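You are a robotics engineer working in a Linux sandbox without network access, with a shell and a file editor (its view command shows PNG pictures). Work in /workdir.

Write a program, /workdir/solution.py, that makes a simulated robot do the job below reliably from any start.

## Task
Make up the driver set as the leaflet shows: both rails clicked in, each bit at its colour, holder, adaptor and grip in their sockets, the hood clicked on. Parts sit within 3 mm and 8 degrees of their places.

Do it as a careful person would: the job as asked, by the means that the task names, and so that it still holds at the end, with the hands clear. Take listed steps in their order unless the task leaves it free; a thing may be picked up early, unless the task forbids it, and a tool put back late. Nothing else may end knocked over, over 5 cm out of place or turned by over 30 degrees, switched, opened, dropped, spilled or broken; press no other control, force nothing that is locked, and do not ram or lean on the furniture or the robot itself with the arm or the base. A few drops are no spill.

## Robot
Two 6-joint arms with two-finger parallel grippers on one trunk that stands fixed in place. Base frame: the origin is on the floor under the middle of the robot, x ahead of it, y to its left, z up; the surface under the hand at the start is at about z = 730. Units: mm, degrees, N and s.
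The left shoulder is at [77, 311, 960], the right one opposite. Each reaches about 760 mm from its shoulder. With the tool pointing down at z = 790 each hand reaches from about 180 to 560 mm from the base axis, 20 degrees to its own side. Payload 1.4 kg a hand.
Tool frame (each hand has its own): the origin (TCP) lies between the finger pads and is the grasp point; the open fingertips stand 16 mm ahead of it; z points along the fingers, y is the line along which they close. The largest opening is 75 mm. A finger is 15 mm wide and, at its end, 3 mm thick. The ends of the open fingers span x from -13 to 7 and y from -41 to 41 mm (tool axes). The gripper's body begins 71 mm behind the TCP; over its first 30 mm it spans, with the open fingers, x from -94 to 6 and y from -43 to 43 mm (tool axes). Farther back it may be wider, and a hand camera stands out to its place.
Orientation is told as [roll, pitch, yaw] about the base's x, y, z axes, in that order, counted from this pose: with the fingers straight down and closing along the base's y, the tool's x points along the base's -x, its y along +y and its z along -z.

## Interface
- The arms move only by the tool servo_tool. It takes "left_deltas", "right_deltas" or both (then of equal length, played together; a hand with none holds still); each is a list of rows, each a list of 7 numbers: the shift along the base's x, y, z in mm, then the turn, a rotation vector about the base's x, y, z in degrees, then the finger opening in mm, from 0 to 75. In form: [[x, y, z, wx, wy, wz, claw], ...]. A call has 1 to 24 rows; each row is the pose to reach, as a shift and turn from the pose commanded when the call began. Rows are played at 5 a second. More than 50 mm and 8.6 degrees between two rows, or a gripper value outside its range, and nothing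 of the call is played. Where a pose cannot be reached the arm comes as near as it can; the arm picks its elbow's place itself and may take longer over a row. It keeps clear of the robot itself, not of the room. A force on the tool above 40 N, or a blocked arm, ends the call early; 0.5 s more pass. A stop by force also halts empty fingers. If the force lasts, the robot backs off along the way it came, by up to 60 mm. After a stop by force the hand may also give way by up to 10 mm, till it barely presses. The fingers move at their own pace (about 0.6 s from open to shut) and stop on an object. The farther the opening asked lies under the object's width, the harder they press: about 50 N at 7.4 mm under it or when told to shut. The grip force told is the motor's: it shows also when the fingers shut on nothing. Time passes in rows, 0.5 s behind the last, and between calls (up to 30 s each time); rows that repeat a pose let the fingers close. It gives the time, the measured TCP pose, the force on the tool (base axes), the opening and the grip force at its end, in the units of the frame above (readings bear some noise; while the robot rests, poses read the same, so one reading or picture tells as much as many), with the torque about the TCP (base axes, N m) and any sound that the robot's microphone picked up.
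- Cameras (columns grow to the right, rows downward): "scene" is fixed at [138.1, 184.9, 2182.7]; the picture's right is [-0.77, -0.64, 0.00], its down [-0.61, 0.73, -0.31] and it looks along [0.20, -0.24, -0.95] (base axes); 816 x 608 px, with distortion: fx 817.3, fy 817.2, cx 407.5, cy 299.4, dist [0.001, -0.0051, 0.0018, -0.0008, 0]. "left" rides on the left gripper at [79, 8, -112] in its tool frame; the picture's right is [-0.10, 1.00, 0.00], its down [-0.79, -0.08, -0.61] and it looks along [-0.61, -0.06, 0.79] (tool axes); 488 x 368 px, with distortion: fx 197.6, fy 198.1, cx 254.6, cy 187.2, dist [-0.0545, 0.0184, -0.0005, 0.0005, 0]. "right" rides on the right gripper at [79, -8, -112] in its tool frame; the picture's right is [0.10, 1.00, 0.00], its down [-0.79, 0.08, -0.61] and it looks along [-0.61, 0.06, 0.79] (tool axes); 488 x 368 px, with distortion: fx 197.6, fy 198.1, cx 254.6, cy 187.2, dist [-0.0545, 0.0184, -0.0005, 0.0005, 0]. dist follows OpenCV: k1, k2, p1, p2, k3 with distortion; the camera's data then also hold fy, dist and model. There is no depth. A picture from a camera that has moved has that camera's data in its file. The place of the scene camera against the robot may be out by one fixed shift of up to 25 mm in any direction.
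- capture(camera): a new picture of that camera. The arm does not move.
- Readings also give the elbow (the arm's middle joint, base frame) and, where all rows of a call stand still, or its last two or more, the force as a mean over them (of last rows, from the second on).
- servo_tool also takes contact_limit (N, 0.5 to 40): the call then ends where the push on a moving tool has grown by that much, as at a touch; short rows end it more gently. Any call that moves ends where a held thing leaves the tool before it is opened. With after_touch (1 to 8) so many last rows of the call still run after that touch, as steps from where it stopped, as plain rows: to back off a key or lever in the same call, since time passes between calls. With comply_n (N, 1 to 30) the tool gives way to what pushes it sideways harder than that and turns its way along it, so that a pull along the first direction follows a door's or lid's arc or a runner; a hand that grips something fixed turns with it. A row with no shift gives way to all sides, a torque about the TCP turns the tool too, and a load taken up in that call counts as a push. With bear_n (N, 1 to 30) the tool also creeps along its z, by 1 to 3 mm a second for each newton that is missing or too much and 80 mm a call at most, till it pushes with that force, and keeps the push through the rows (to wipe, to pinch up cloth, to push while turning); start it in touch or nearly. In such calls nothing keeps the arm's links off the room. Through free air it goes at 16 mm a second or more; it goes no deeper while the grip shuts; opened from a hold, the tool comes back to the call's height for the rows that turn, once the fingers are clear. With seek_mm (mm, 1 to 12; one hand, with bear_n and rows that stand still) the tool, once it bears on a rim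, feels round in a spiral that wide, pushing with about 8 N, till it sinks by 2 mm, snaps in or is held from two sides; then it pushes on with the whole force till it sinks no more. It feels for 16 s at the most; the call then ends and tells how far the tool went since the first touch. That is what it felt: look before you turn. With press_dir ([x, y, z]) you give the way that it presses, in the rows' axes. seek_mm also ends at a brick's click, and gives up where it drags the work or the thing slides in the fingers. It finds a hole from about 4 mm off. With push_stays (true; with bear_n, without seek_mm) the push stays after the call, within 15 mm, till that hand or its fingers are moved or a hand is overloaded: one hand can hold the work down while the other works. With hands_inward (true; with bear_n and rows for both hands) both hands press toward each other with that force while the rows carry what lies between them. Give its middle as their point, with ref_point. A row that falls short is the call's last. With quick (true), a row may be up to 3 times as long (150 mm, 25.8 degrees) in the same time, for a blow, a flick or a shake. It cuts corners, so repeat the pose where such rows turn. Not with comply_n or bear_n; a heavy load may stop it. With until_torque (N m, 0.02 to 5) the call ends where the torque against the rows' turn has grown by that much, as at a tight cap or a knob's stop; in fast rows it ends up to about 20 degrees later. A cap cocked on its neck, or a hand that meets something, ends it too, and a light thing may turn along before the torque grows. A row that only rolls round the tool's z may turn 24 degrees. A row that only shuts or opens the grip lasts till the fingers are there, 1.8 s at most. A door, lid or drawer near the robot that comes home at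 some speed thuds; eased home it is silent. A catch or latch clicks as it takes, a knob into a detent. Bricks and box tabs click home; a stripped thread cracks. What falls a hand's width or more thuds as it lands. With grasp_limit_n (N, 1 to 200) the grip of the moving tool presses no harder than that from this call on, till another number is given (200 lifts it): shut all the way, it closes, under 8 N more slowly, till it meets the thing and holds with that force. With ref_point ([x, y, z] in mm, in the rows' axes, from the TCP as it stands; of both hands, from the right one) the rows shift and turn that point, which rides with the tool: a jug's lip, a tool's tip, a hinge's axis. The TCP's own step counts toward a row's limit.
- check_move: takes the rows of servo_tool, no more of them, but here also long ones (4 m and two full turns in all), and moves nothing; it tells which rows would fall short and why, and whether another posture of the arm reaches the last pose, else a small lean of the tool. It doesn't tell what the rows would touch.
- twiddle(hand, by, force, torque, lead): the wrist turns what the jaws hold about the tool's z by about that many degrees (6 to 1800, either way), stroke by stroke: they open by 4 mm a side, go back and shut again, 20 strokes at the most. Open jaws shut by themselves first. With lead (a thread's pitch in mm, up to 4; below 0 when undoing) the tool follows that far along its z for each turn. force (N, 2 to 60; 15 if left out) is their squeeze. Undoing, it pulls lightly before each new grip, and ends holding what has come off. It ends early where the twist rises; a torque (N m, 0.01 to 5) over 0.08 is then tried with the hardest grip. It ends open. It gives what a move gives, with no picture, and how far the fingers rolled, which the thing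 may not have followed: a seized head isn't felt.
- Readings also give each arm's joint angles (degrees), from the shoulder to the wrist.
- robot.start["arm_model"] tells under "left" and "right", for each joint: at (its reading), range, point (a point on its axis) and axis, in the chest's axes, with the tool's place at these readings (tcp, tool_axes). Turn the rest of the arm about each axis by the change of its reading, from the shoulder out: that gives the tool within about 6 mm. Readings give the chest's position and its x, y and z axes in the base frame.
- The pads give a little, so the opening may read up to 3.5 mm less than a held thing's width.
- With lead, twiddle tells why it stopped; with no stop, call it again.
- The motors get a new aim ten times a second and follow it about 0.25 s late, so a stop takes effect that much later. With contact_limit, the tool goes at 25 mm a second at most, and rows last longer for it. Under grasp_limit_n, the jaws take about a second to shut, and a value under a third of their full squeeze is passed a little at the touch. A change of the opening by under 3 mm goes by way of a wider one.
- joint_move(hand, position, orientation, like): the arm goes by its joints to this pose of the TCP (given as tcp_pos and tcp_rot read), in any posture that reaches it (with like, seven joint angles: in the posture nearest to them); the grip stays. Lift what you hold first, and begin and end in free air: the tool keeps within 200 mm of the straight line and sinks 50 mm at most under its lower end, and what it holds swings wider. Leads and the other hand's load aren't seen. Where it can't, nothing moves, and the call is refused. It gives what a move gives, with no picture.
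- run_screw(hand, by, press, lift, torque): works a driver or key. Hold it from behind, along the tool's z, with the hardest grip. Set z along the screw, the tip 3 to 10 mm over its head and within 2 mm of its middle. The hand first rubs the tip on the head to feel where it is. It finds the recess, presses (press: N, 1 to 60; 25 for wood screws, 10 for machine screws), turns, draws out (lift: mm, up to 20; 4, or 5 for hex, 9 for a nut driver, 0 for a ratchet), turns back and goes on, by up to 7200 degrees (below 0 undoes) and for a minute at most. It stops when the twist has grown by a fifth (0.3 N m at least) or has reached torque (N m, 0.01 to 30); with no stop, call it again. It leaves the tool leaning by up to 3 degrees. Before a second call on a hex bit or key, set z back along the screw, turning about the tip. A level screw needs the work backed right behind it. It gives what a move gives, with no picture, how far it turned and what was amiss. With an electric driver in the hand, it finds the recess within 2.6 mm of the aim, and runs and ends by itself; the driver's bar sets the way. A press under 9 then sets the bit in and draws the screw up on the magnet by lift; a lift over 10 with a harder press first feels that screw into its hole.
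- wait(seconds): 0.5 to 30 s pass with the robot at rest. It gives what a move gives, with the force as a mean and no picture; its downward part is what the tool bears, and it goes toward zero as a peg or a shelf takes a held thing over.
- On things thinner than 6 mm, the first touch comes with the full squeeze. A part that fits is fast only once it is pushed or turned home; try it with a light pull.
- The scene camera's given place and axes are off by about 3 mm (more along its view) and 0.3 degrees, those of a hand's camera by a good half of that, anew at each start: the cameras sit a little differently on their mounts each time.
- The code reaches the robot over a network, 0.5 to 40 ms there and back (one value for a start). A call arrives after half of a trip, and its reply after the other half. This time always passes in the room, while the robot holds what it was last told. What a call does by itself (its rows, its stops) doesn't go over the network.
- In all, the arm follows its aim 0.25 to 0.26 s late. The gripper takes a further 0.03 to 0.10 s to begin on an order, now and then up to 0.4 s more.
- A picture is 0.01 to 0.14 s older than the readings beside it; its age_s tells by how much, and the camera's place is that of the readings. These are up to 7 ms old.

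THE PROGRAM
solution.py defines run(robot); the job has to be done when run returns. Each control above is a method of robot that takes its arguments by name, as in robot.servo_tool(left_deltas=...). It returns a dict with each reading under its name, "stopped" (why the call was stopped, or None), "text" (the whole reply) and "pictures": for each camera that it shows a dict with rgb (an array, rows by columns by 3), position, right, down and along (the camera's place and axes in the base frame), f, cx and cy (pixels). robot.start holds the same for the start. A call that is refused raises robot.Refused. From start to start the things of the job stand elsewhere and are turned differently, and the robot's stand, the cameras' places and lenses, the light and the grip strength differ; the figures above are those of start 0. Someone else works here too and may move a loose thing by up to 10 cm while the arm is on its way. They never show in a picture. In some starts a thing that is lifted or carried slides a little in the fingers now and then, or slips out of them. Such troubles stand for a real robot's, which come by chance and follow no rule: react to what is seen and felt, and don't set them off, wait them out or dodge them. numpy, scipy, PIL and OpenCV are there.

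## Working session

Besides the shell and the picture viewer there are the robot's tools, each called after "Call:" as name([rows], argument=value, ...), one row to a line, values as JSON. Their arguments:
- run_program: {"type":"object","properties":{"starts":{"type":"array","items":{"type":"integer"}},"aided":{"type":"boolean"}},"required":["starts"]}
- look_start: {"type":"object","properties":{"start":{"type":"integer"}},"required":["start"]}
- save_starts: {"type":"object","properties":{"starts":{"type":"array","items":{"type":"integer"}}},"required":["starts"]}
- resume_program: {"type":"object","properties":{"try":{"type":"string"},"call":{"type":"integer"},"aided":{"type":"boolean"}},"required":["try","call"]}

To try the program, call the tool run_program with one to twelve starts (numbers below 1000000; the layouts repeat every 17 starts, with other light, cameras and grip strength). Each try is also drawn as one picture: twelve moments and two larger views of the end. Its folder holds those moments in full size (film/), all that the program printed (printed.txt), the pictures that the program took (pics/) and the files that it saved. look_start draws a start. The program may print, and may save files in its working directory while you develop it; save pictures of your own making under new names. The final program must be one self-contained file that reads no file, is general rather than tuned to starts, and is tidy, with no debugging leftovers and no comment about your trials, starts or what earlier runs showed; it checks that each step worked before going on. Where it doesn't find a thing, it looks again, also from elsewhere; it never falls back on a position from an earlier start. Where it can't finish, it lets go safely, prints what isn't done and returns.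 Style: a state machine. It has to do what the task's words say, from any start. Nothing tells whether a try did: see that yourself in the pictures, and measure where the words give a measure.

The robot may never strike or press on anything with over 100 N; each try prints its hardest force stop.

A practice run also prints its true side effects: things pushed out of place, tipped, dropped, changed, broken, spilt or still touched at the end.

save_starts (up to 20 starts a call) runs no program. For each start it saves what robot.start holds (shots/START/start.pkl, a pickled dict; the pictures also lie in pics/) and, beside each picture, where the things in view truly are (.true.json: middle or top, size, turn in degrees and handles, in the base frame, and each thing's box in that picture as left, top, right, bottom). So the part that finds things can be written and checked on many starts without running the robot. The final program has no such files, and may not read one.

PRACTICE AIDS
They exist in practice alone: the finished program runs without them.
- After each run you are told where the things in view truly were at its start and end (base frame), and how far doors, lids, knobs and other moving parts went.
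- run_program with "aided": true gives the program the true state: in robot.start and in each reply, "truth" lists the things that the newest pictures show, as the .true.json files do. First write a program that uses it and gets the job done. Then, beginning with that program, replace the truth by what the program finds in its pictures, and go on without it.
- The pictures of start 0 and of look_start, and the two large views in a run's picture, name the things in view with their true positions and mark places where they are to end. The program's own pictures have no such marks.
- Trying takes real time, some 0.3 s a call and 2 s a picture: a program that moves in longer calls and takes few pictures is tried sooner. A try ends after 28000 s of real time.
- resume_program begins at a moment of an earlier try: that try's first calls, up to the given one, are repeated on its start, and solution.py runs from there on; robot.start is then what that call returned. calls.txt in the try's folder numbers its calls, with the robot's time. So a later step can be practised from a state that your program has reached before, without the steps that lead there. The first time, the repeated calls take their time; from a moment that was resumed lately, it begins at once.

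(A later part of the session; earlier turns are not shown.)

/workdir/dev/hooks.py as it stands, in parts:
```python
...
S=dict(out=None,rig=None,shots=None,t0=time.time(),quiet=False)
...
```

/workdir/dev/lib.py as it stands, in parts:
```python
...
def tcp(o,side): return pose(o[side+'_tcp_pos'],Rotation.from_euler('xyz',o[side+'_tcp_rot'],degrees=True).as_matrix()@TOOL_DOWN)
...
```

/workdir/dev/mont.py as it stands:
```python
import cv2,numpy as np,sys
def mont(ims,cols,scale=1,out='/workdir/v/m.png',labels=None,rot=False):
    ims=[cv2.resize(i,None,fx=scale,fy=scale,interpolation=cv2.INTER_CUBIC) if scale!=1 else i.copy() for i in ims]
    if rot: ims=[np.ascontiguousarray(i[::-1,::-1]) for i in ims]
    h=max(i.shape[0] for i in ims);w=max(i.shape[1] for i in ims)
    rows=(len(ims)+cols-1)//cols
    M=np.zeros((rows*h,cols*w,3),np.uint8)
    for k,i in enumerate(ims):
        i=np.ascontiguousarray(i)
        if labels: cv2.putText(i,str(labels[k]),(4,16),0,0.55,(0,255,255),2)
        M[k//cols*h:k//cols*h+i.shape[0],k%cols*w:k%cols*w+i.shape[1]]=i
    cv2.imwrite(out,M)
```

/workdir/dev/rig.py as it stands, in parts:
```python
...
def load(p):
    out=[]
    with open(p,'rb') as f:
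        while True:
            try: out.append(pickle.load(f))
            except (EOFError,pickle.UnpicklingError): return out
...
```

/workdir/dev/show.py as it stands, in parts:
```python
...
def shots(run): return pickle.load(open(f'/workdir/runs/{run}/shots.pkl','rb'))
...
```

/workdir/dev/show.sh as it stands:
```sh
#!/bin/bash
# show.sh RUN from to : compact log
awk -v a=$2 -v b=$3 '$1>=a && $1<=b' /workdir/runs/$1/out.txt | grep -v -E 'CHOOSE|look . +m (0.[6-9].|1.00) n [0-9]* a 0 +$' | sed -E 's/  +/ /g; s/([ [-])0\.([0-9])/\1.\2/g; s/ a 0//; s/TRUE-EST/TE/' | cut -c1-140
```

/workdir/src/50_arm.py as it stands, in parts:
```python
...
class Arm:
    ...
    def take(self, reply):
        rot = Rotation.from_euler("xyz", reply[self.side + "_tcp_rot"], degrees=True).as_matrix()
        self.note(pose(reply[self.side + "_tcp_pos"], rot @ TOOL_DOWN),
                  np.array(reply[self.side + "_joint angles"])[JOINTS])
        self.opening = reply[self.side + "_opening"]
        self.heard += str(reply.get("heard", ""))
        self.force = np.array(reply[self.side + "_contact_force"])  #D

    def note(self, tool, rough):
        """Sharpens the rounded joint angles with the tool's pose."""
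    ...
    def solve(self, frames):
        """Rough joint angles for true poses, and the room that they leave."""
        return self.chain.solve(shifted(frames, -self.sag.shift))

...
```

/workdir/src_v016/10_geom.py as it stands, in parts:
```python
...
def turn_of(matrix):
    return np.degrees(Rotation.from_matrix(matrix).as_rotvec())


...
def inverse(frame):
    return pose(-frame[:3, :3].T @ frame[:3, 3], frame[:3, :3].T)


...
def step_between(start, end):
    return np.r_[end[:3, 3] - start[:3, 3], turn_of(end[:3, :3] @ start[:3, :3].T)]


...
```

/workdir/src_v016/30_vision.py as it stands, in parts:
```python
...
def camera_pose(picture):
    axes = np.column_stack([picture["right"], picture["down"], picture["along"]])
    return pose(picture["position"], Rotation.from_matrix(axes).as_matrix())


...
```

Call:
run_program(starts=[1,0,9,4,13,8], aided=true)

```text
start 1: the program ran to its end; ended at 1100 s after 821 calls; force stops 0; side effects: none; picture: runs/020_start1/film.png
truly, at the start (base frame, mm): red collar bit middle [510.0, 180.0, 765.0], turned -90.0 degrees; orange collar bit middle [450.0, 140.0, 765.0], turned -90.0 degrees; yellow collar bit middle [510.0, 100.0, 765.0], turned -90.0 degrees; green collar bit middle [450.0, 220.0, 765.0], turned -90.0 degrees; blue collar bit middle [450.0, 100.0, 765.0], turned -90.0 degrees; purple collar bit middle [510.0, 140.0, 765.0], turned -90.0 degrees; pink collar bit middle [450.0, 180.0, 765.0], turned -90.0 degrees; white collar bit middle [510.0, 220.0, 765.0], turned -90.0 degrees; silver bit holder middle [435.0, -315.0, 767.0], turned -90.0 degrees; gold socket adaptor middle [356.0, -278.0, 752.0], turned -84.0 degrees; stubby grip middle [412.0, -364.0,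 765.0], turned 132.0 degrees; bit rail middle [645.0, -58.0, 747.0], turned 115.0 degrees; bit rail middle [594.0, -197.0, 747.0], turned 99.0 degrees; clear hood middle [530.0, -335.0, 770.0], turned -90.0 degrees; driver case middle [470.0, -80.0, 749.0], turned -90.0 degrees; driver set board middle [510.0, -80.0, 742.0], turned -90.0 degrees
truly, at the end (base frame, mm): red collar bit middle [477.0, 0.0, 773.0], turned 147.0 degrees; orange collar bit middle [477.0, -22.0, 773.0], turned -92.0 degrees; yellow collar bit middle [477.0, -44.0, 773.0], turned -97.0 degrees; green collar bit middle [477.0, -66.0, 773.0], turned -152.0 degrees; blue collar bit middle [477.0, -94.0, 773.0], turned -30.0 degrees; purple collar bit middle [477.0, -116.0, 773.0], turned -31.0 degrees; pink collar bit middle [477.0, -138.0, 773.0], turned -31.0 degrees; white collar bit middle [476.0, -160.0, 773.0], turned -150.0 degrees; silver bit holder middle [453.0, -20.0, 773.0], turned 149.0 degrees; gold socket adaptor middle [453.0, -80.0, 768.0], turned -34.0 degrees; stubby grip middle [454.0, -140.0, 771.0], turned -175.0 degrees; bit rail middle [477.0, -33.0, 753.0], turned -90.0 degrees; bit rail middle [477.0, -127.0, 753.0], turned -90.0 degrees; clear hood middle [465.0, -80.0, 776.0], turned 90.0 degrees; blue plug middle [458.0, 622.0, 736.0], turned -90.0 degrees
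The set is made up.

start 0: the program ran to its end; ended at 1037 s after 749 calls; force stops 0; side effects: none; picture: runs/020_start0/film.png
truly, at the start (base frame, mm): red collar bit middle [560.0, 130.0, 765.0], turned -90.0 degrees; orange collar bit middle [500.0, 90.0, 765.0], turned -90.0 degrees; yellow collar bit middle [560.0, 50.0, 765.0], turned -90.0 degrees; green collar bit middle [500.0, 170.0, 765.0], turned -90.0 degrees; blue collar bit middle [500.0, 50.0, 765.0], turned -90.0 degrees; purple collar bit middle [560.0, 90.0, 765.0], turned -90.0 degrees; pink collar bit middle [500.0, 130.0, 765.0], turned -90.0 degrees; white collar bit middle [560.0, 170.0, 765.0], turned -90.0 degrees; silver bit holder middle [485.0, -365.0, 767.0], turned -90.0 degrees; gold socket adaptor middle [499.0, -265.0, 762.0], turned 141.0 degrees; stubby grip middle [502.0, -405.0, 765.0], turned -43.0 degrees; bit rail middle [679.0, -61.0, 747.0], turned 165.0 degrees; bit rail middle [694.0, -204.0, 747.0], turned 148.0 degrees; clear hood middle [657.0, -386.0, 770.0], turned -97.0 degrees; blue plug middle [508.0, 572.0, 736.0], turned -90.0 degrees; slip printer middle [675.0, 640.0, 794.0], turned -90.0 degrees
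truly, at the end (base frame, mm): red collar bit middle [526.0, -51.0, 773.0], turned -150.0 degrees; orange collar bit middle [526.0, -73.0, 773.0], turned -90.0 degrees; yellow collar bit middle [526.0, -95.0, 773.0], turned -30.0 degrees; green collar bit middle [526.0, -117.0, 773.0], turned -150.0 degrees; blue collar bit middle [526.0, -145.0, 773.0], turned -30.0 degrees; purple collar bit middle [526.0, -167.0, 773.0], turned -30.0 degrees; pink collar bit middle [526.0, -189.0, 773.0], turned -30.0 degrees; white collar bit middle [526.0, -211.0, 773.0], turned -150.0 degrees; silver bit holder middle [502.0, -71.0, 773.0], turned -33.0 degrees; gold socket adaptor middle [502.0, -131.0, 768.0], turned -150.0 degrees; stubby grip middle [503.0, -191.0, 771.0], turned 45.0 degrees; bit rail middle [526.0, -84.0, 753.0], turned -90.0 degrees; bit rail middle [526.0, -178.0, 753.0], turned -90.0 degrees; clear hood middle [514.0, -131.0, 776.0], turned 90.0 degrees; blue plug middle [508.0, 572.0, 736.0], turned -90.0 degrees; driver case middle [519.0, -131.0, 749.0], turned -90.0 degrees
The set is made up.

start 9: the program ran to its end; ended at 966 s after 691 calls; force stops 0; side effects: bit hood is still touched; picture: runs/020_start9/film.png
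truly, at the start (base frame, mm): red collar bit middle [510.0, 230.0, 765.0], turned -90.0 degrees; orange collar bit middle [450.0, 190.0, 765.0], turned -90.0 degrees; yellow collar bit middle [510.0, 150.0, 765.0], turned -90.0 degrees; green collar bit middle [450.0, 270.0, 765.0], turned -90.0 degrees; blue collar bit middle [450.0, 150.0, 765.0], turned -90.0 degrees; purple collar bit middle [510.0, 190.0, 765.0], turned -90.0 degrees; pink collar bit middle [450.0, 230.0, 765.0], turned -90.0 degrees; white collar bit middle [510.0, 270.0, 765.0], turned -90.0 degrees; silver bit holder middle [435.0, -265.0, 767.0], turned -90.0 degrees; gold socket adaptor middle [414.0, -235.0, 762.0], turned 89.0 degrees; stubby grip middle [468.0, -409.0, 765.0], turned -9.0 degrees; bit rail middle [614.0, 68.0, 747.0], turned 159.0 degrees; bit rail middle [618.0, -46.0, 747.0], turned 7.0 degrees; clear hood middle [559.0, -312.0, 770.0], turned -70.0 degrees; driver case middle [470.0, -30.0, 749.0], turned -90.0 degrees; driver set board middle [510.0, -30.0, 742.0], turned -90.0 degrees
truly, at the end (base frame, mm): red collar bit middle [478.0, 51.0, 773.0], turned -90.0 degrees; orange collar bit middle [478.0, 29.0, 773.0], turned -90.0 degrees; yellow collar bit middle [478.0, 7.0, 773.0], turned -89.0 degrees; green collar bit middle [478.0, -16.0, 773.0], turned -151.0 degrees; blue collar bit middle [478.0, -44.0, 773.0], turned -150.0 degrees; purple collar bit middle [449.0, -64.0, 765.0], turned 53.0 degrees; pink collar bit middle [478.0, -88.0, 773.0], turned -90.0 degrees; white collar bit middle [478.0, -109.0, 773.0], turned -150.0 degrees; silver bit holder middle [454.0, 30.0, 773.0], turned -150.0 degrees; gold socket adaptor middle [454.0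, -29.0, 768.0], turned 137.0 degrees; stubby grip middle [455.0, -90.0, 771.0], turned 57.0 degrees; bit rail middle [478.0, -77.0, 753.0], turned 90.0 degrees; bit rail middle [478.0, 17.0, 753.0], turned 90.0 degrees; clear hood middle [464.0, -26.0, 784.0], turned 90.0 degrees; driver case middle [471.0, -29.0, 749.0], turned -90.0 degrees; driver set board middle [511.0, -30.0, 742.0], turned -90.0 degrees
Not in place: hood

start 4: the program ran to its end; ended at 1320 s after 1077 calls; force stops 0; side effects: none; picture: runs/020_start4/film.png
truly, at the start (base frame, mm): red collar bit middle [510.0, 180.0, 765.0], turned -90.0 degrees; orange collar bit middle [450.0, 140.0, 765.0], turned -90.0 degrees; yellow collar bit middle [510.0, 100.0, 765.0], turned -90.0 degrees; green collar bit middle [450.0, 220.0, 765.0], turned -90.0 degrees; blue collar bit middle [450.0, 100.0, 765.0], turned -90.0 degrees; purple collar bit middle [510.0, 140.0, 765.0], turned -90.0 degrees; pink collar bit middle [450.0, 180.0, 765.0], turned -90.0 degrees; white collar bit middle [510.0, 220.0, 765.0], turned -90.0 degrees; silver bit holder middle [435.0, -315.0, 767.0], turned -90.0 degrees; gold socket adaptor middle [405.0, -264.0, 762.0], turned -170.0 degrees; stubby grip middle [365.0, -507.0, 740.0], turned 1.0 degrees; bit rail middle [570.0, -20.0, 747.0], turned -90.0 degrees; bit rail middle [639.0, -223.0, 747.0], turned 40.0 degrees; clear hood middle [503.0, -445.0, 770.0], turned 83.0 degrees; driver case middle [470.0, -80.0, 749.0], turned -90.0 degrees; driver set board middle [510.0, -80.0, 742.0], turned -90.0 degrees
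truly, at the end (base frame, mm): red collar bit middle [477.0, 0.0, 773.0], turned 149.0 degrees; orange collar bit middle [476.0, -22.0, 773.0], turned -90.0 degrees; yellow collar bit middle [476.0, -44.0, 773.0], turned -90.0 degrees; green collar bit middle [476.0, -66.0, 773.0], turned -150.0 degrees; blue collar bit middle [477.0, -94.0, 773.0], turned -88.0 degrees; purple collar bit middle [476.0, -116.0, 773.0], turned -30.0 degrees; pink collar bit middle [476.0, -138.0, 773.0], turned -30.0 degrees; white collar bit middle [476.0, -160.0, 773.0], turned -150.0 degrees; silver bit holder middle [452.0, -20.0, 773.0], turned -150.0 degrees; gold socket adaptor middle [452.0, -80.0, 768.0], turned -93.0 degrees; stubby grip middle [453.0, -140.0, 771.0], turned -83.0 degrees; bit rail middle [476.0, -33.0, 753.0], turned -90.0 degrees; bit rail middle [476.0, -127.0, 753.0], turned 90.0 degrees; clear hood middle [464.0, -80.0, 776.0], turned -90.0 degrees
The set is made up.

start 13: the program ran to its end; ended at 207 s after 130 calls; force stops 4, the hardest at 40 N; side effects: bit rail is still touched; picture: runs/020_start13/film.png
truly, at the start (base frame, mm): red collar bit middle [510.0, 180.0, 765.0], turned -90.0 degrees; orange collar bit middle [450.0, 140.0, 765.0], turned -90.0 degrees; yellow collar bit middle [510.0, 100.0, 765.0], turned -90.0 degrees; green collar bit middle [450.0, 220.0, 765.0], turned -90.0 degrees; blue collar bit middle [450.0, 100.0, 765.0], turned -90.0 degrees; purple collar bit middle [510.0, 140.0, 765.0], turned -90.0 degrees; pink collar bit middle [450.0, 180.0, 765.0], turned -90.0 degrees; white collar bit middle [510.0, 220.0, 765.0], turned -90.0 degrees; silver bit holder middle [435.0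, -315.0, 767.0], turned -90.0 degrees; gold socket adaptor middle [472.0, -270.0, 762.0], turned 19.0 degrees; stubby grip middle [348.0, -383.0, 755.0], turned 115.0 degrees; bit rail middle [578.0, 41.0, 747.0], turned -84.0 degrees; bit rail middle [589.0, -127.0, 747.0], turned -54.0 degrees; clear hood middle [542.0, -310.0, 770.0], turned 80.0 degrees; driver case middle [470.0, -80.0, 749.0], turned -90.0 degrees; driver set board middle [510.0, -80.0, 742.0], turned -90.0 degrees
truly, at the end (base frame, mm): red collar bit middle [510.0, 180.0, 765.0], turned -90.0 degrees; orange collar bit middle [450.0, 140.0, 765.0], turned -90.0 degrees; yellow collar bit middle [510.0, 100.0, 765.0], turned -90.0 degrees; green collar bit middle [450.0, 220.0, 765.0], turned -90.0 degrees; blue collar bit middle [450.0, 100.0, 765.0], turned -90.0 degrees; purple collar bit middle [510.0, 140.0, 765.0], turned -90.0 degrees; pink collar bit middle [450.0, 180.0, 765.0], turned -90.0 degrees; white collar bit middle [510.0, 220.0, 765.0], turned -90.0 degrees; silver bit holder middle [435.0, -315.0, 767.0], turned -90.0 degrees; gold socket adaptor middle [472.0, -270.0, 762.0], turned 19.0 degrees; stubby grip middle [348.0, -383.0, 755.0], turned 115.0 degrees; bit rail middle [477.0, -33.0, 753.0], turned -90.0 degrees; bit rail middle [560.0, -143.0, 789.0], turned -52.0 degrees; clear hood middle [542.0, -310.0, 770.0], turned 80.0 degrees; driver set board middle [510.0, -80.0, 742.0], turned -90.0 degrees; driver case middle [470.0, -80.0, 749.0], turned -90.0 degrees
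Not in place: rail, red bit, orange bit, yellow bit, green bit, blue bit, purple bit, pink bit, white bit, holder, adaptor, grip, hood

start 8: the program ran to its end; ended at 867 s after 635 calls; force stops 0; side effects: none; picture: runs/020_start8/film.png
truly, at the start (base frame, mm): red collar bit middle [510.0, 180.0, 765.0], turned -90.0 degrees; orange collar bit middle [450.0, 140.0, 765.0], turned -90.0 degrees; yellow collar bit middle [510.0, 100.0, 765.0], turned -90.0 degrees; green collar bit middle [450.0, 220.0, 765.0], turned -90.0 degrees; blue collar bit middle [450.0, 100.0, 765.0], turned -90.0 degrees; purple collar bit middle [510.0, 140.0, 765.0], turned -90.0 degrees; pink collar bit middle [450.0, 180.0, 765.0], turned -90.0 degrees; white collar bit middle [510.0, 220.0, 765.0], turned -90.0 degrees; silver bit holder middle [435.0, -315.0, 767.0], turned -90.0 degrees; gold socket adaptor middle [457.0, -231.0, 762.0], turned -36.0 degrees; stubby grip middle [379.0, -408.0, 765.0], turned 50.0 degrees; bit rail middle [673.0, -21.0, 738.0], turned -92.0 degrees; bit rail middle [605.0, -118.0, 747.0], turned -56.0 degrees; clear hood middle [530.0, -335.0, 770.0], turned -90.0 degrees; driver case middle [470.0, -80.0, 749.0], turned -90.0 degrees; driver set board middle [510.0, -80.0, 742.0], turned -90.0 degrees
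truly, at the end (base frame, mm): red collar bit middle [478.0, 0.0, 773.0], turned 149.0 degrees; orange collar bit middle [478.0, -22.0, 773.0], turned -91.0 degrees; yellow collar bit middle [477.0, -44.0, 773.0], turned -92.0 degrees; green collar bit middle [477.0, -65.0, 773.0], turned -151.0 degrees; blue collar bit middle [450.0, 100.0, 765.0], turned -90.0 degrees; purple collar bit middle [510.0, 140.0, 765.0], turned -90.0 degrees; pink collar bit middle [450.0, 180.0, 765.0], turned -90.0 degrees; white collar bit middle [510.0, 220.0, 765.0], turned -90.0 degrees; silver bit holder middle [453.0, -19.0, 773.0], turned -30.0 degrees; gold socket adaptor middle [453.0, -80.0, 768.0], turned -39.0 degrees; stubby grip middle [453.0, -140.0, 771.0], turned 101.0 degrees; bit rail middle [673.0, -21.0, 738.0], turned -92.0 degrees; bit rail middle [477.0, -33.0, 753.0], turned 89.0 degrees; clear hood middle [530.0, -335.0, 770.0], turned -90.0 degrees; blue plug middle [458.0, 622.0, 736.0], turned -90.0 degrees; driver case middle [470.0, -80.0, 749.0], turned -90.0 degrees
Not in place: rail, blue bit, purple bit, pink bit, white bit, hood
```

```bash
cd /workdir && for r in runs/020_*; do echo "== $r: $(tail -n 1 $r/out.txt) | $(grep -v '^$' $r/printed.txt | tail -n 2 | cut -c1-200)"; grep -E "SETBACK|BACK_OFF|slid|FIND|doubt|LOST" $r/out.txt | cut -c1-110 | head -n 24; done
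```

```text
== runs/020_start0: 749 END cpu 89 real 1231 | The set is made up.
36 slid rail [-1.37 0.06 -1.5 0.07 -0.09 -0.04] 0.12 0.60
36 slid rail [-0.53 0.02 -0.11 0.19 -1.43 -0.05] 0.60 0.80
56 slid rail [-0.76 0.16 -1.40 -0.05 0.00 -0.09] 0.35 0.58
67 doubt rail 134.00 0.63
69 doubt rail 134.00 0.63
71 doubt rail 134.00 0.63
117 slid rail [-1.8 -0.06 -2.0 -0.10 0.02 -0.18] 0.12 0.79
140 slid rail [-0.59 -0.07 -1.5 -0.18 0.02 -0.42] 0.43 0.60
152 doubt rail 148.00 0.59
255 slid orange bit [-0.41 0.12 -0.49 0.07 -0.01 -0.06] 0.50 0.61
270 slid yellow bit [-0.81 -0.07 -0.91 -0.03 -0.00 0.02] 0.33 0.64
368 slid purple bit [-0.81 -0.07 -0.69 -0.00 -0.00 0.00] 0.23 0.50
388 BACK_OFF purple bit right
432 slid pink bit [-0.65 -0.09 -0.77 -0.03 0.00 0.02] 0.48 0.59
483 doubt adaptor 46.80 0.12
502 slid white bit [-0.71 -0.08 -0.57 -0.04 0.00 0.05] 0.40 0.55
510 doubt holder 28.15 0.17
510 FIND holder right
514 doubt holder 27.75 0.26
514 FIND holder right
571 slid holder [-0.15 0.00 -0.37 0.00 -0.01 -0.00] 0.60 0.70
573 slid holder [-0.03 0.06 -0.08 0.04 -0.01 -0.02] 0.58 0.70
623 slid grip [-0.24 -0.06 -1.03 0.06 0.06 -0.02] 0.40 0.58
661 slid hood [-2.3 -0.85 -6.1 0.89 0.04 0.01] 0.36 0.85
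== runs/020_start1: 821 END cpu 91 real 1318 | The set is made up.
23 FIND blue bit None
53 doubt rail 137.00 0.61
60 slid rail [0.66 0.13 1.7 0.02 -0.09 0.08] 0.42 0.82
129 slid rail [0.72 0.50 1.7 0.10 -0.08 0.08] 0.26 0.59
158 slid red bit [-0.72 0.05 -2.0 0.01 0.00 -0.00] 0.45 0.64
160 slid red bit [0.52 0.01 1.48 0.01 -0.00 -0.00] 0.37 0.56
175 BACK_OFF red bit left
184 BACK_OFF red bit left
250 slid yellow bit [0.50 -0.05 0.87 0.01 -0.01 -0.01] 0.42 0.59
293 BACK_OFF yellow bit left
377 BACK_OFF blue bit right
401 BACK_OFF blue bit right
446 slid purple bit [1.31 -0.04 1.5 0.07 -0.00 -0.06] 0.33 0.59
489 slid pink bit [0.70 0.13 0.84 -0.04 -0.01 0.04] 0.46 0.66
531 BACK_OFF white bit left
566 slid holder [-0.38 0.01 -1.04 -0.04 -0.00 0.01] 0.45 0.62
603 slid adaptor [0.69 0.12 1.29 -0.07 -0.01 0.04] 0.54 0.73
616 slid adaptor [11.5 -0.09 20.5 -0.05 -0.00 0.03] 0.38 0.50
671 SETBACK the hand fell short
710 BACK_OFF hood right
739 SETBACK the part did not get over its place
772 SETBACK the part did not get over its place
793 slid hood [0.53 0.17 1.00 -0.40 -0.11 -0.49] 0.76 0.89
== runs/020_start13: 130 END cpu 27 real 240 | Not in place: rail, red bit, orange bit, yellow bit, green bit, blue bit, purple bit, pink bit, white bit, holder, adaptor, grip, hood
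23 FIND grip None
44 doubt rail 143.00 0.64
56 slid rail [-1.25 -0.08 -2.2 -0.19 0.18 -0.29] 0.24 0.87
69 doubt rail 142.00 0.65
115 SETBACK the hand fell short
118 SETBACK the hand fell short
121 SETBACK stopped in row 5 (right hand): the force on the tool passed its limit at 40 N (the readings are fr
124 SETBACK stopped in row 9 (right hand): the force on the tool passed its limit at 40 N (the readings are fr
127 SETBACK stopped in row 6 (right hand): the force on the tool passed its limit at 40 N (the readings are fr
130 SETBACK stopped in row 10 (right hand): the force on the tool passed its limit at 40 N (the readings are f
== runs/020_start4: 1077 END cpu 110 real 1673 | The set is made up.
23 FIND grip None
73 doubt rail 157.00 0.62
75 doubt rail 159.00 0.66
111 BACK_OFF rail right
134 BACK_OFF rail right
238 slid yellow bit [-0.11 0.09 -0.18 0.03 -0.00 -0.02] 0.59 0.69
309 slid blue bit [0.60 0.09 1.01 0.02 -0.00 -0.01] 0.50 0.70
351 slid purple bit [0.94 -0.02 1.12 -0.04 0.00 0.03] 0.38 0.54
377 BACK_OFF purple bit right
398 BACK_OFF purple bit right
410 slid purple bit [0.28 0.00 0.32 -0.01 -0.00 0.01] 0.50 0.63
423 BACK_OFF purple bit right
443 BACK_OFF purple bit right
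473 BACK_OFF purple bit right
516 slid pink bit [0.55 -0.14 0.67 -0.01 -0.01 0.01] 0.51 0.66
518 slid pink bit [0.56 0.02 0.68 0.03 0.00 -0.02] 0.54 0.67
536 BACK_OFF pink bit right
561 BACK_OFF pink bit right
618 BACK_OFF white bit left
779 slid hood [-1.37 -0.21 -3.9 0.21 0.09 -0.15] 0.39 0.50
808 slid hood [0.50 -0.29 1.20 -0.07 0.02 -0.07] 0.51 0.64
810 BACK_OFF hood right
828 BACK_OFF hood right
854 BACK_OFF hood right
== runs/020_start8: 635 END cpu 89 real 985 | Not in place: rail, blue bit, purple bit, pink bit, white bit, hood
39 slid rail [-1.9 -0.24 -3.8 -0.17 -0.04 -0.20] 0.20 0.82
52 doubt rail 135.00 0.68
54 doubt rail 138.00 0.66
72 doubt rail 139.00 0.66
74 doubt rail 139.00 0.67
76 doubt rail 139.00 0.66
112 FIND rail right
124 doubt rail 141.00 0.38
130 SETBACK the jaws are empty
132 FIND rail right
136 doubt rail 140.00 0.48
146 SETBACK the jaws are empty
148 FIND rail right
152 doubt rail 135.00 0.33
152 FIND rail right
160 doubt rail 129.00 0.27
160 FIND rail left
178 slid red bit [0.41 -0.10 1.19 -0.07 0.00 0.02] 0.50 0.61
185 slid red bit [-0.14 0.17 -0.39 0.10 0.00 -0.03] 0.43 0.53
236 slid yellow bit [0.28 -0.02 0.50 0.00 -0.00 0.00] 0.51 0.66
299 doubt adaptor 14.60 0.08
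306 slid holder [-0.41 -0.15 -1.12 0.10 -0.00 -0.04] 0.29 0.69
320 BACK_OFF holder right
334 BACK_OFF holder right
== runs/020_start9: 691 END cpu 74 real 1225 | Not in place: hood
23 FIND grip None
39 doubt rail 142.00 0.65
41 doubt rail 137.00 0.67
43 doubt rail 136.00 0.65
62 doubt rail 132.00 0.65
70 slid rail [1.01 0.21 2.5 -0.04 -0.05 -0.31] 0.35 0.89
133 slid red bit [0.35 -0.08 0.96 -0.03 0.00 0.01] 0.48 0.60
161 slid orange bit [0.58 -0.10 1.7 0.03 -0.01 -0.01] 0.44 0.84
191 slid yellow bit [0.38 -0.07 1.14 0.03 -0.01 -0.01] 0.44 0.60
232 slid green bit [0.88 -0.06 2.4 -0.07 -0.00 0.02] 0.28 0.46
258 BACK_OFF blue bit left
270 slid blue bit [0.34 0.14 0.59 0.06 -0.01 -0.03] 0.45 0.59
306 slid purple bit [11.4 -0.00 21.3 -0.03 -0.00 0.01] 0.43 0.81
321 slid pink bit [0.42 -0.03 0.74 0.01 -0.01 -0.00] 0.47 0.57
327 slid pink bit [0.03 0.01 0.07 0.01 -0.01 -0.01] 0.56 0.68
421 slid adaptor [11.2 0.01 19.0 0.01 -0.00 -0.01] 0.47 0.62
488 slid hood [1.9 -0.00 -3.2 -0.04 0.23 0.21] 0.55 0.71
505 SETBACK the part did not get over its place
510 slid hood [-2.3 0.04 3.4 0.09 -0.03 0.01] 0.71 0.86
514 slid hood [-0.79 0.06 -2.0 -0.37 -0.00 0.05] 0.53 0.68
540 SETBACK the part did not get over its place
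543 slid hood [0.79 -0.00 2.0 0.27 0.10 -0.05] 0.74 0.91
556 slid hood [1.27 -0.02 -2.6 -0.02 0.60 0.04] 0.60 0.75
573 SETBACK the part did not get over its place
```

```bash
cd /workdir && dev/show.sh 020_start4 347 500 | cut -c1-110 | grep -v LINE_UP | head -n 120
```

```text
348 trimmed [.14 -.04 .70 -.09 .05 -.00]
349 shut 10.60 [21.8 -.00 30.5]
351 look r m .86 n 290 held .38 TE [.22 .63 -.57] tilt 0/0
351 slid purple bit [.94 -.02 1.12 -.04 .00 .03] .38 .54
351 CARRY purple bit right
351 way .64 seat l40 t0 [94.0]
353 look r m .88 n 534 held .48 TE [-.41 .34 -.28] tilt 0/0
355 look r m .88 n 648 held .49 TE [-.99 1.5 -.24] tilt 0/0
355 align [3.2 -.07 -1.6 .29 -.23 -.18] 3.98
359 trimmed [-.13 .24 -.16 .08 .18 -.11]
360 look r m .88 n 670 held .50 TE [-.33 1.6 -.10] tilt 1/1
360 align [1.5 -.04 -1.41 .37 .56 -.95] 2.26
366 trimmed [-.07 -.09 -.13 .07 .06 .01]
367 look r m .86 n 656 held .47 TE [-.51 1.6 .23] tilt 0/0
367 align [1.6 .22 -1.08 .36 .12 .02] 2.18
374 trimmed [-.18 .23 -.15 .07 .10 -.00]
375 dip -> [.10 -.38 10.9 -.43 .20 -.00]
375 SLIP_IN purple bit right
377 look r m .87 n 703 held .52 TE [-.38 1.37 -.05] tilt 1/1
377 push 5 2 .00 -> [-1.5 .07 12.3 .93 .43 -.13] [-.20 -.40 7.2] 
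377 BACK_OFF purple bit right
380 look r m .87 n 694 held .61 TE [-.93 1.41 -.38] tilt 1/1
380 align [3.5 .43 1.32 -.96 -.63 .14] 2.95
382 trimmed [.02 .03 .01 -.31 -.17 .15]
383 look r m .87 n 651 held .53 TE [-.72 1.7 -.51] tilt 2/1
383 align [1.8 -.43 -.86 -1.05 -.73 1.19] 2.25
390 trimmed [-.04 -.09 -.15 -.30 -.11 .12]
391 look r m .86 n 639 held .55 TE [-.73 1.37 -.04] tilt 2/1
391 align [1.7 -.78 -1.39 -1.16 -.60 .83] 2.53
395 trimmed [.04 -.12 -.18 -.23 -.15 .15]
396 dip -> [-.48 .38 11.0 .76 1.16 -1.22]
396 SLIP_IN purple bit right
398 look r m .84 n 682 held .54 TE [-.54 1.42 -.09] tilt 2/2
398 push 5 2 .00 -> [-1.8 -.17 12.4 .91 1.24 -1.7] [-1.10 -.80 7.8] 
398 BACK_OFF purple bit right
401 look r m .85 n 661 held .53 TE [-.49 1.6 -.03] tilt 2/2
401 align [4.4 -.75 1.6 -.82 -1.50 1.7] 3.74
409 trimmed [.22 -.18 -.06 -.18 .02 .02]
410 look r m .88 n 676 held .50 TE [-1.25 1.7 -.14] tilt 1/1
410 slid purple bit [.28 .00 .32 -.01 -.00 .01] .50 .63
410 align [2.0 -.63 -1.15 -.72 -.09 .13] 2.59
413 trimmed [.17 .04 -.10 -.15 .00 .05]
414 look r m .86 n 688 held .64 TE [-.37 1.23 .47] tilt 1/1
414 align [1.9 .02 -.89 -.55 -.15 .34] 2.32
420 trimmed [-.03 .07 -.20 -.19 -.08 .13]
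421 dip -> [-.48 .65 10.7 .52 .93 -1.05]
421 SLIP_IN purple bit right
423 look r m .85 n 684 held .53 TE [-1.14 1.09 .34] tilt 1/1
423 push 5 2 .00 -> [-2.0 .70 12.0 .69 .82 -1.47] [3.6 -1.00 9.5] 
423 BACK_OFF purple bit right
426 look r m .84 n 671 held .57 TE [-1.12 1.08 .25] tilt 1/1
426 align [3.7 2.7 .90 -.74 -1.08 1.44] 4.16
432 trimmed [.09 -.11 -.03 -.42 -.15 .17]
433 look r m .87 n 627 held .59 TE [-.74 .89 .39] tilt 2/2
433 align [1.8 -.89 -.98 -1.6 -.75 1.41] 2.46
437 trimmed [.08 .09 -.16 -.37 -.16 .20]
438 look r m .87 n 617 held .55 TE [-.63 1.5 .36] tilt 2/2
438 align [1.9 -.22 -1.01 -1.38 -.84 1.5] 2.49
440 trimmed [-.12 -.04 -.02 -.27 -.11 .17]
441 dip -> [.26 -1.02 10.5 .99 .97 -1.5]
441 SLIP_IN purple bit right
443 look r m .83 n 666 held .60 TE [-.94 .90 .36] tilt 2/2
443 push 5 2 .00 -> [-1.34 -.90 12.0 1.07 .96 -2.1] [4.0 -2.1 8.0] 
443 BACK_OFF purple bit right
446 look r m .84 n 665 held .62 TE [-1.10 1.08 .56] tilt 2/2
446 align [2.6 .17 2.2 -1.02 -1.29 2.1] 1.69
453 trimmed [-.06 .05 -.23 -.29 -.12 .18]
454 look r m .87 n 612 held .60 TE [-1.05 1.5 .53] tilt 2/1
454 align [1.27 -.54 -1.8 -1.11 -.64 1.43] 2.26
462 trimmed [-.43 .45 -.19 -.21 -.17 .23]
463 look r m .87 n 631 held .61 TE [-1.13 1.35 .40] tilt 1/1
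463 align [1.30 .38 -.99 -.77 -.89 1.9] 1.90
470 trimmed [-.03 -.08 -.22 -.23 -.20 .24]
471 dip -> [-.20 -.20 10.4 .76 1.48 -2.0]
471 SLIP_IN purple bit right
473 look r m .84 n 665 held .54 TE [-.50 1.42 .40] tilt 2/2
473 push 5 2 .00 -> [-1.8 -.14 12.0 .82 1.6 -2.4] [3.6 -.90 9.7] 
473 BACK_OFF purple bit right
476 look r m .85 n 628 held .62 TE [-.23 1.35 .76] tilt 2/2
476 align [6.1 .37 .36 -.79 -1.9 2.5] 5.94
479 trimmed [-.02 -.18 .18 -.18 -.05 .17]
480 look r m .86 n 662 held .54 TE [-.66 1.39 .41] tilt 1/1
480 align [2.0 .54 .02 -.73 -.44 1.47] 2.05
485 trimmed [.06 -.04 -.00 -.25 -.05 .16]
486 look r m .87 n 653 held .52 TE [-.37 1.7 -.13] tilt 1/1
486 align [2.2 -.32 -.53 -.94 -.35 1.16] 2.50
492 trimmed [-.21 .16 .01 -.17 .01 .14]
493 dip -> [-.12 -.65 10.0 .56 .53 -1.19]
493 SLIP_IN purple bit right
495 look r m .84 n 747 held .40 TE [-.70 .95 .01] tilt 1/0
495 push 5 2 .00 -> [-1.11 -2.1 2.4 -.25 -.31 -1.11] [-1.6 -.10 2.3] 
497 look r m .83 n 756 held .48 TE [-.92 1.8 .38] tilt 0/0
497 push 2.88 3 .00 -> [-1.08 -2.1 .01 -.30 .10 -1.10] [-5.1 -.30 4.4] 
497 LET_GO purple bit right
```

```bash
cd /workdir/dev && cat > t28.py <<'E'
from lib import *
from rig import load
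run,a,b=sys.argv[1],int(sys.argv[2]),int(sys.argv[3])
C=load(f'/workdir/runs/{run}/calls.pkl');S={s['n']:s for s in load(f'/workdir/runs/{run}/shots.pkl')}
class R: start=C[0][2]
A={s:Arm(R,s) for s in('left','right')};q0=None
for i,(n,kw,o) in enumerate(C):
    if not a-3<=i<=b: continue
    side=kw.get('camera') or kw.get('hand') or ('left' if 'left_deltas' in kw else 'right');m=A[side]
    if n=='capture': m.note(camera_pose(o['pictures'][side])@inverse(m.told_mount),m.angles)
    else: m.take(o)
    if i<a: continue
    if q0 is None: q0=m.angles.copy();print(q0)
    x=''
    if i in S: qt=m.chain.solve(S[i]['frame'])[0];x='true-read %s  qt-q %s'%(step_between(m.tool,S[i]['frame'])[:3],qt-m.angles)
    print(i,n[:3],m.angles-q0,m.tool[:3,3].round(1),x)
E
python3 t28.py 020_start4 355 377 | sed -E 's/  +/ /g; s/([ [-])0\.([0-9])/\1.\2/g'; python3 ds.py 020_start4 '[355,360,367,377]' 3 4 '(190,120,340,300)'
```

```text
[ 15.29 38.72 97.02 28.89 51.29 -69.41]
355 cap [0. 0. 0. 0. 0. 0.] [ 470.4 -113.3 807. ] true-read [ 5.72 18.41 -3.5 ] qt-q [ 2.25 4.03 -6.85 4.37 .72 1.29]
356 ser [-.07 .3 -.34 -1.23 .44 -.02] [ 477.1 -113.3 806.8] 
357 ser [-.04 .22 -.28 -.23 .29 -.01] [ 472.8 -113.8 806.4] 
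358 ser [-.08 .28 -.27 -.28 .07 -1.19] [ 473.6 -113.5 806.3] 
359 ser [-.06 .29 -.28 -.26 .06 -1.07] [ 473.4 -113.4 806.2] 
360 cap [ .01 -.02 .01 -.07 .05 -1.06] [ 471.5 -113.3 807.1] true-read [ 5.85 18.37 -3.8 ] qt-q [ 2.24 4.09 -6.89 4.37 .74 1.32]
361 ser [-.05 .27 -.23 -1.17 .25 -.19] [ 476.1 -112.9 806.7] 
362 ser [-.01 .26 -.19 -.75 .21 .31] [ 473.7 -113. 806.2] 
363 ser [-0. .26 -.18 -.74 .27 .52] [ 473.5 -113.1 806.1] 
364 ser [-.06 .27 -.18 -.69 .42 .6 ] [ 473.6 -114. 805.8] 
365 ser [-.05 .26 -.18 -.68 .12 .49] [ 473.3 -113.2 806.2] 
366 ser [-.07 .26 -.19 -.66 .14 .17] [ 473.6 -113.4 806.2] 
367 cap [ .02 .03 .07 -.51 .15 .17] [ 471.8 -113.1 806.7] true-read [ 5.82 18.16 -3.65] qt-q [ 2.22 4.05 -6.88 4.42 .75 1.29]
368 ser [-.1 .29 -.18 -.7 .14 -.31] [ 474.1 -113.6 806. ] 
369 ser [-.15 .27 -.18 -.68 -.1 .02] [ 473.7 -113.3 806.4] 
370 ser [-.09 .28 -.21 -.7 -.11 -.16] [ 473.9 -112.8 806.5] 
371 ser [-.07 .29 -.21 -.68 -.11 .31] [ 473.4 -112.7 806.4] 
372 ser [ .04 .26 -.19 -.67 .09 .31] [ 473.1 -112.4 806.3] 
373 ser [-.03 .27 -.19 -.68 .2 -.11] [ 473.8 -113.2 806.1] 
374 ser [-.06 .28 -.19 -.69 .09 .01] [ 473.7 -113.1 806.2] 
375 ser [-.04 .9 -.11 -.79 .12 .01] [ 472. -113.5 801.3] 
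376 ser [-.47 1. .44 -1.66 -1.19 -.01] [ 471.7 -113.4 800.4] 
377 cap [-.37 .76 .69 -1.52 -1.18 -.02] [ 470. -113.1 800.9] true-read [ 6.58 17.07 -1.69] qt-q [ 2.03 3.67 -6.69 4.33 .62 1.47]
```

View /workdir/v/a.png

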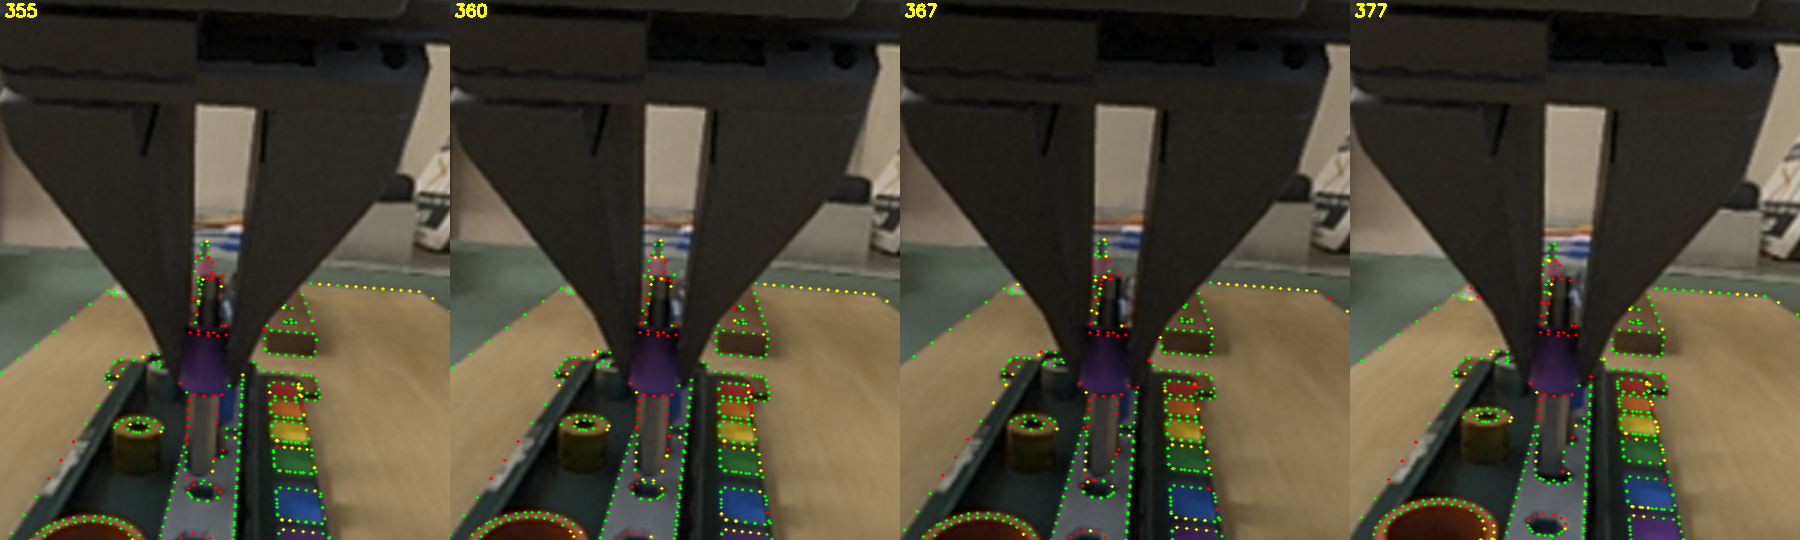

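```bash
cd /workdir/dev && cat > t29.py <<'E'
from lib import *
from rig import load
for run in sys.argv[1:]:
    C=load(f'/workdir/runs/{run}/calls.pkl')
    print([k for k in C[355][2] ],C[355][2]['text'][:300]) if run=='020_start4' else 0
    for side in('left','right'):
        X=[]
        for a,b in zip(C,C[1:]):
            if b[0]=='capture' and b[1]['camera']==side and a[0]=='servo_tool' and side+'_deltas' in a[1]: X.append((tcp(a[2],side),camera_pose(b[2]['pictures'][side])))
        if len(X)<10: continue
        T,P=map(np.array,zip(*X));d=(P[:,:3,3]-T[:,:3,3]).ravel()
        for name,M in(('tool',T[:,:3,:3]),('tool+base',np.concatenate([T[:,:3,:3],np.tile(np.eye(3),(len(T),1,1))],2))):
            M=M.reshape(len(d),-1);x=np.linalg.lstsq(M,d,rcond=None)[0];r=(M@x-d).reshape(-1,3);print(run,side,name,x,'rms',r.std(0),'med',np.median(np.abs(r),0))
        Rm=np.array([turn_of((t[:3,:3].T@p[:3,:3])@(T[0,:3,:3].T@P[0,:3,:3]).T) for t,p in zip(T,P)]);print('   rot sd',Rm.std(0))
E
python3 t29.py 020_start4 020_start0
```

```text
['stopped', 'text', 'taken', 'truth', 'pictures', 'real'] taken
020_start4 left tool [  78.73    8.23 -112.18] rms [0.31 0.32 0.2 ] med [0.29 0.28 0.12]
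020_start4 left tool+base [  78.96    7.75 -112.44    0.78    0.14   -0.09] rms [0.14 0.17 0.18] med [0.08 0.15 0.16]
   rot sd [0.05 0.04 0.04]
020_start4 right tool [  79.59   -7.17 -113.01] rms [0.32 0.63 0.23] med [0.51 0.17 0.16]
020_start4 right tool+base [  78.98   -7.71 -112.34   -1.09   -0.88    0.2 ] rms [0.17 0.16 0.17] med [0.11 0.1  0.11]
   rot sd [0.06 0.05 0.04]
020_start0 left tool [  79.42    7.65 -112.66] rms [0.21 0.32 0.16] med [0.15 0.2  0.11]
020_start0 left tool+base [  78.23    7.62 -113.44   -0.6     0.32   -1.29] rms [0.16 0.18 0.16] med [0.08 0.08 0.12]
   rot sd [0.03 0.03 0.03]
020_start0 right tool [  78.5    -8.17 -112.28] rms [0.32 0.45 0.19] med [0.67 0.4  0.11]
020_start0 right tool+base [  78.97   -7.76 -112.37    1.05    0.05    0.15] rms [0.18 0.16 0.16] med [0.12 0.09 0.1 ]
   rot sd [0.05 0.04 0.04]
```

```bash
cd /workdir/dev && cat > t30.py <<'E'
from lib import *
from rig import load
for side in('left','right'):
  ref=None
  for run in sorted(glob.glob('/workdir/runs/020_*')+glob.glob('/workdir/runs/014_*')):
    S=[s for s in load(run+'/shots.pkl') if s['side']==side]
    if not S: continue
    m=S[-1]['mount'];ref=m if ref is None else ref
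    st=pickle.load(open(run+'/calls.pkl','rb'))[2];t=inverse(tcp(st,side))@camera_pose(st['pictures'][side])
    print(side[0],run[14:],m[:3,3],turn_of(m[:3,:3]@ref[:3,:3].T),'told',t[:3,3],turn_of(t[:3,:3]@ref[:3,:3].T))
E
python3 t30.py | sed -E 's/  +/ /g; s/([ [-])0\.([0-9])/\1.\2/g'; grep -h calib ../runs/020_*/out.txt
```

```text
l 014_start0 [ 80.36 8.61 -113.96] [0. 0. 0.] told [ 79.44 7.84 -112.28] [ .19 -.03 .01]
l 014_start12 [ 80.29 9.14 -113.61] [ .03 -0. -.03] told [ 79.23 8.6 -112.34] [ .19 -.06 .02]
l 014_start14 [ 81.7 8.56 -113.59] [ .17 -.17 -.11] told [ 79.16 6.75 -112.29] [ .13 -.02 0. ]
l 014_start15 [ 78.4 7.17 -112.85] [-.02 -.11 -.08] told [ 79.83 6.86 -112.01] [ .23 -.2 -.12]
l 014_start16 [ 78.57 7.46 -111.47] [ .07 -.13 -.08] told [ 79.56 7.42 -112.38] [ .13 -.04 -.08]
l 014_start4 [ 76.78 7.84 -109.43] [ .1 -.13 .06] told [ 78.24 7.97 -112.4 ] [ .14 -.14 -.1 ]
l 014_start7 [ 77.75 9.99 -113.62] [ .1 0. -.16] told [ 79.2 8.58 -112.48] [.18 0. .05]
l 014_start8 [ 79.82 9.19 -111.76] [ .3 -0. -.08] told [ 79.54 8. -112.34] [ .12 -.01 -.07]
l 020_start0 [ 80.33 8.78 -113.67] [ .09 -.04 .03] told [ 79.44 7.84 -112.28] [ .19 -.03 .01]
l 020_start1 [ 79.06 7.89 -111.24] [ .09 -.17 -.19] told [ 78.67 7.3 -112.45] [ .1 -.18 -.18]
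l 020_start13 [ 78.73 8.38 -113.81] [-.13 -.09 -.18] told [ 79.87 8.43 -112.46] [ .04 -.04 .01]
l 020_start4 [ 76.86 7.86 -109.46] [ .1 -.17 .06] told [ 78.24 7.97 -112.4 ] [ .14 -.14 -.1 ]
l 020_start8 [ 79.74 9.21 -111.6 ] [ .29 0. -.06] told [ 79.54 8. -112.34] [ .12 -.01 -.07]
l 020_start9 [ 80.67 7.78 -111.22] [-.08 -.01 -.12] told [ 78.96 6.99 -112.19] [ .12 -.04 -.12]
r 014_start0 [ 78.07 -5.74 -112.77] [0. 0. 0.] told [ 77.72 -7.45 -112.59] [-.08 .03 .02]
r 014_start12 [ 79.66 -6.87 -113.64] [-.28 .02 -.07] told [ 77.88 -7.93 -112.41] [-.07 -.05 .02]
r 014_start14 [ 80.54 -7.24 -116.56] [-.35 -.05 -.05] told [ 78.78 -6.5 -112.76] [-.12 -.03 .01]
r 014_start15 [ 78.25 -7.35 -110.72] [-.27 .05 .02] told [ 78.64 -6.38 -112.63] [-.12 -.13 -.16]
r 014_start16 [ 79.98 -7.59 -110.46] [-.18 -.02 .05] told [ 78.4 -7.13 -112.5 ] [-.15 -.04 -.06]
r 014_start4 [ 79.63 -7.79 -113.07] [-.26 -.17 -.12] told [ 80.02 -8.65 -112.64] [-.19 -.09 -.12]
r 014_start7 [ 79.92 -7.85 -113.57] [-.18 -.01 .06] told [ 78.09 -8.6 -112.47] [-.19 -.05 -0. ]
r 014_start8 [ 80.35 -7.61 -113.17] [-.19 -.09 -.1 ] told [ 77.58 -7.52 -112.48] [-.15 -.05 0. ]
r 020_start0 [ 78.09 -6. -112.89] [-.09 -.01 -.03] told [ 77.72 -7.45 -112.59] [-.08 .03 .02]
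r 020_start1 [ 81.98 -6.74 -113.9 ] [-.28 -.23 -.02] told [ 79.9 -7.25 -112.39] [-.22 -.14 -.21]
r 020_start13 [ 76.72 -6.75 -111.06] [-.29 .02 -.01] told [ 77.41 -7.78 -112.65] [-.22 -.03 .03]
r 020_start4 [ 79.54 -7.85 -112.94] [-.25 -.14 -.17] told [ 80.02 -8.65 -112.64] [-.19 -.09 -.12]
r 020_start8 [ 80.28 -7.51 -112.97] [-.15 -.05 -.1 ] told [ 77.58 -7.52 -112.48] [-.15 -.05 0. ]
r 020_start9 [ 79. -7.56 -112.58] [-.28 -.09 -.15] told [ 79.4 -6.28 -112.46] [-.21 .01 -.12]
7 calib left [-0.90 -1.11 1.37 0.11 -0.02 -0.03] 0.95
17 calib right [-0.31 -1.5 0.36 -0.01 0.06 0.05] 0.81
7 calib left [-0.42 -0.63 -1.22 -0.02 -0.01 0.05] 0.99
16 calib right [-1.9 -0.34 1.6 0.10 0.07 -0.19] 0.85
7 calib left [1.28 -0.56 1.40 0.15 0.04 0.18] 0.97
14 calib right [0.60 -1.20 -1.7 0.04 -0.06 0.02] 0.94
7 calib left [1.42 0.27 -2.9 0.02 -0.00 -0.13] 0.94
16 calib right [0.57 -0.98 0.38 0.06 0.01 0.07] 0.84
7 calib left [-0.25 -0.84 -0.73 -0.19 -0.03 -0.02] 0.97
16 calib right [-2.7 -0.14 0.50 -0.02 0.04 0.09] 0.90
7 calib left [-1.8 -1.18 -1.05 0.18 -0.05 -0.04] 0.95
16 calib right [0.59 1.10 0.28 0.08 0.06 0.01] 0.87
```

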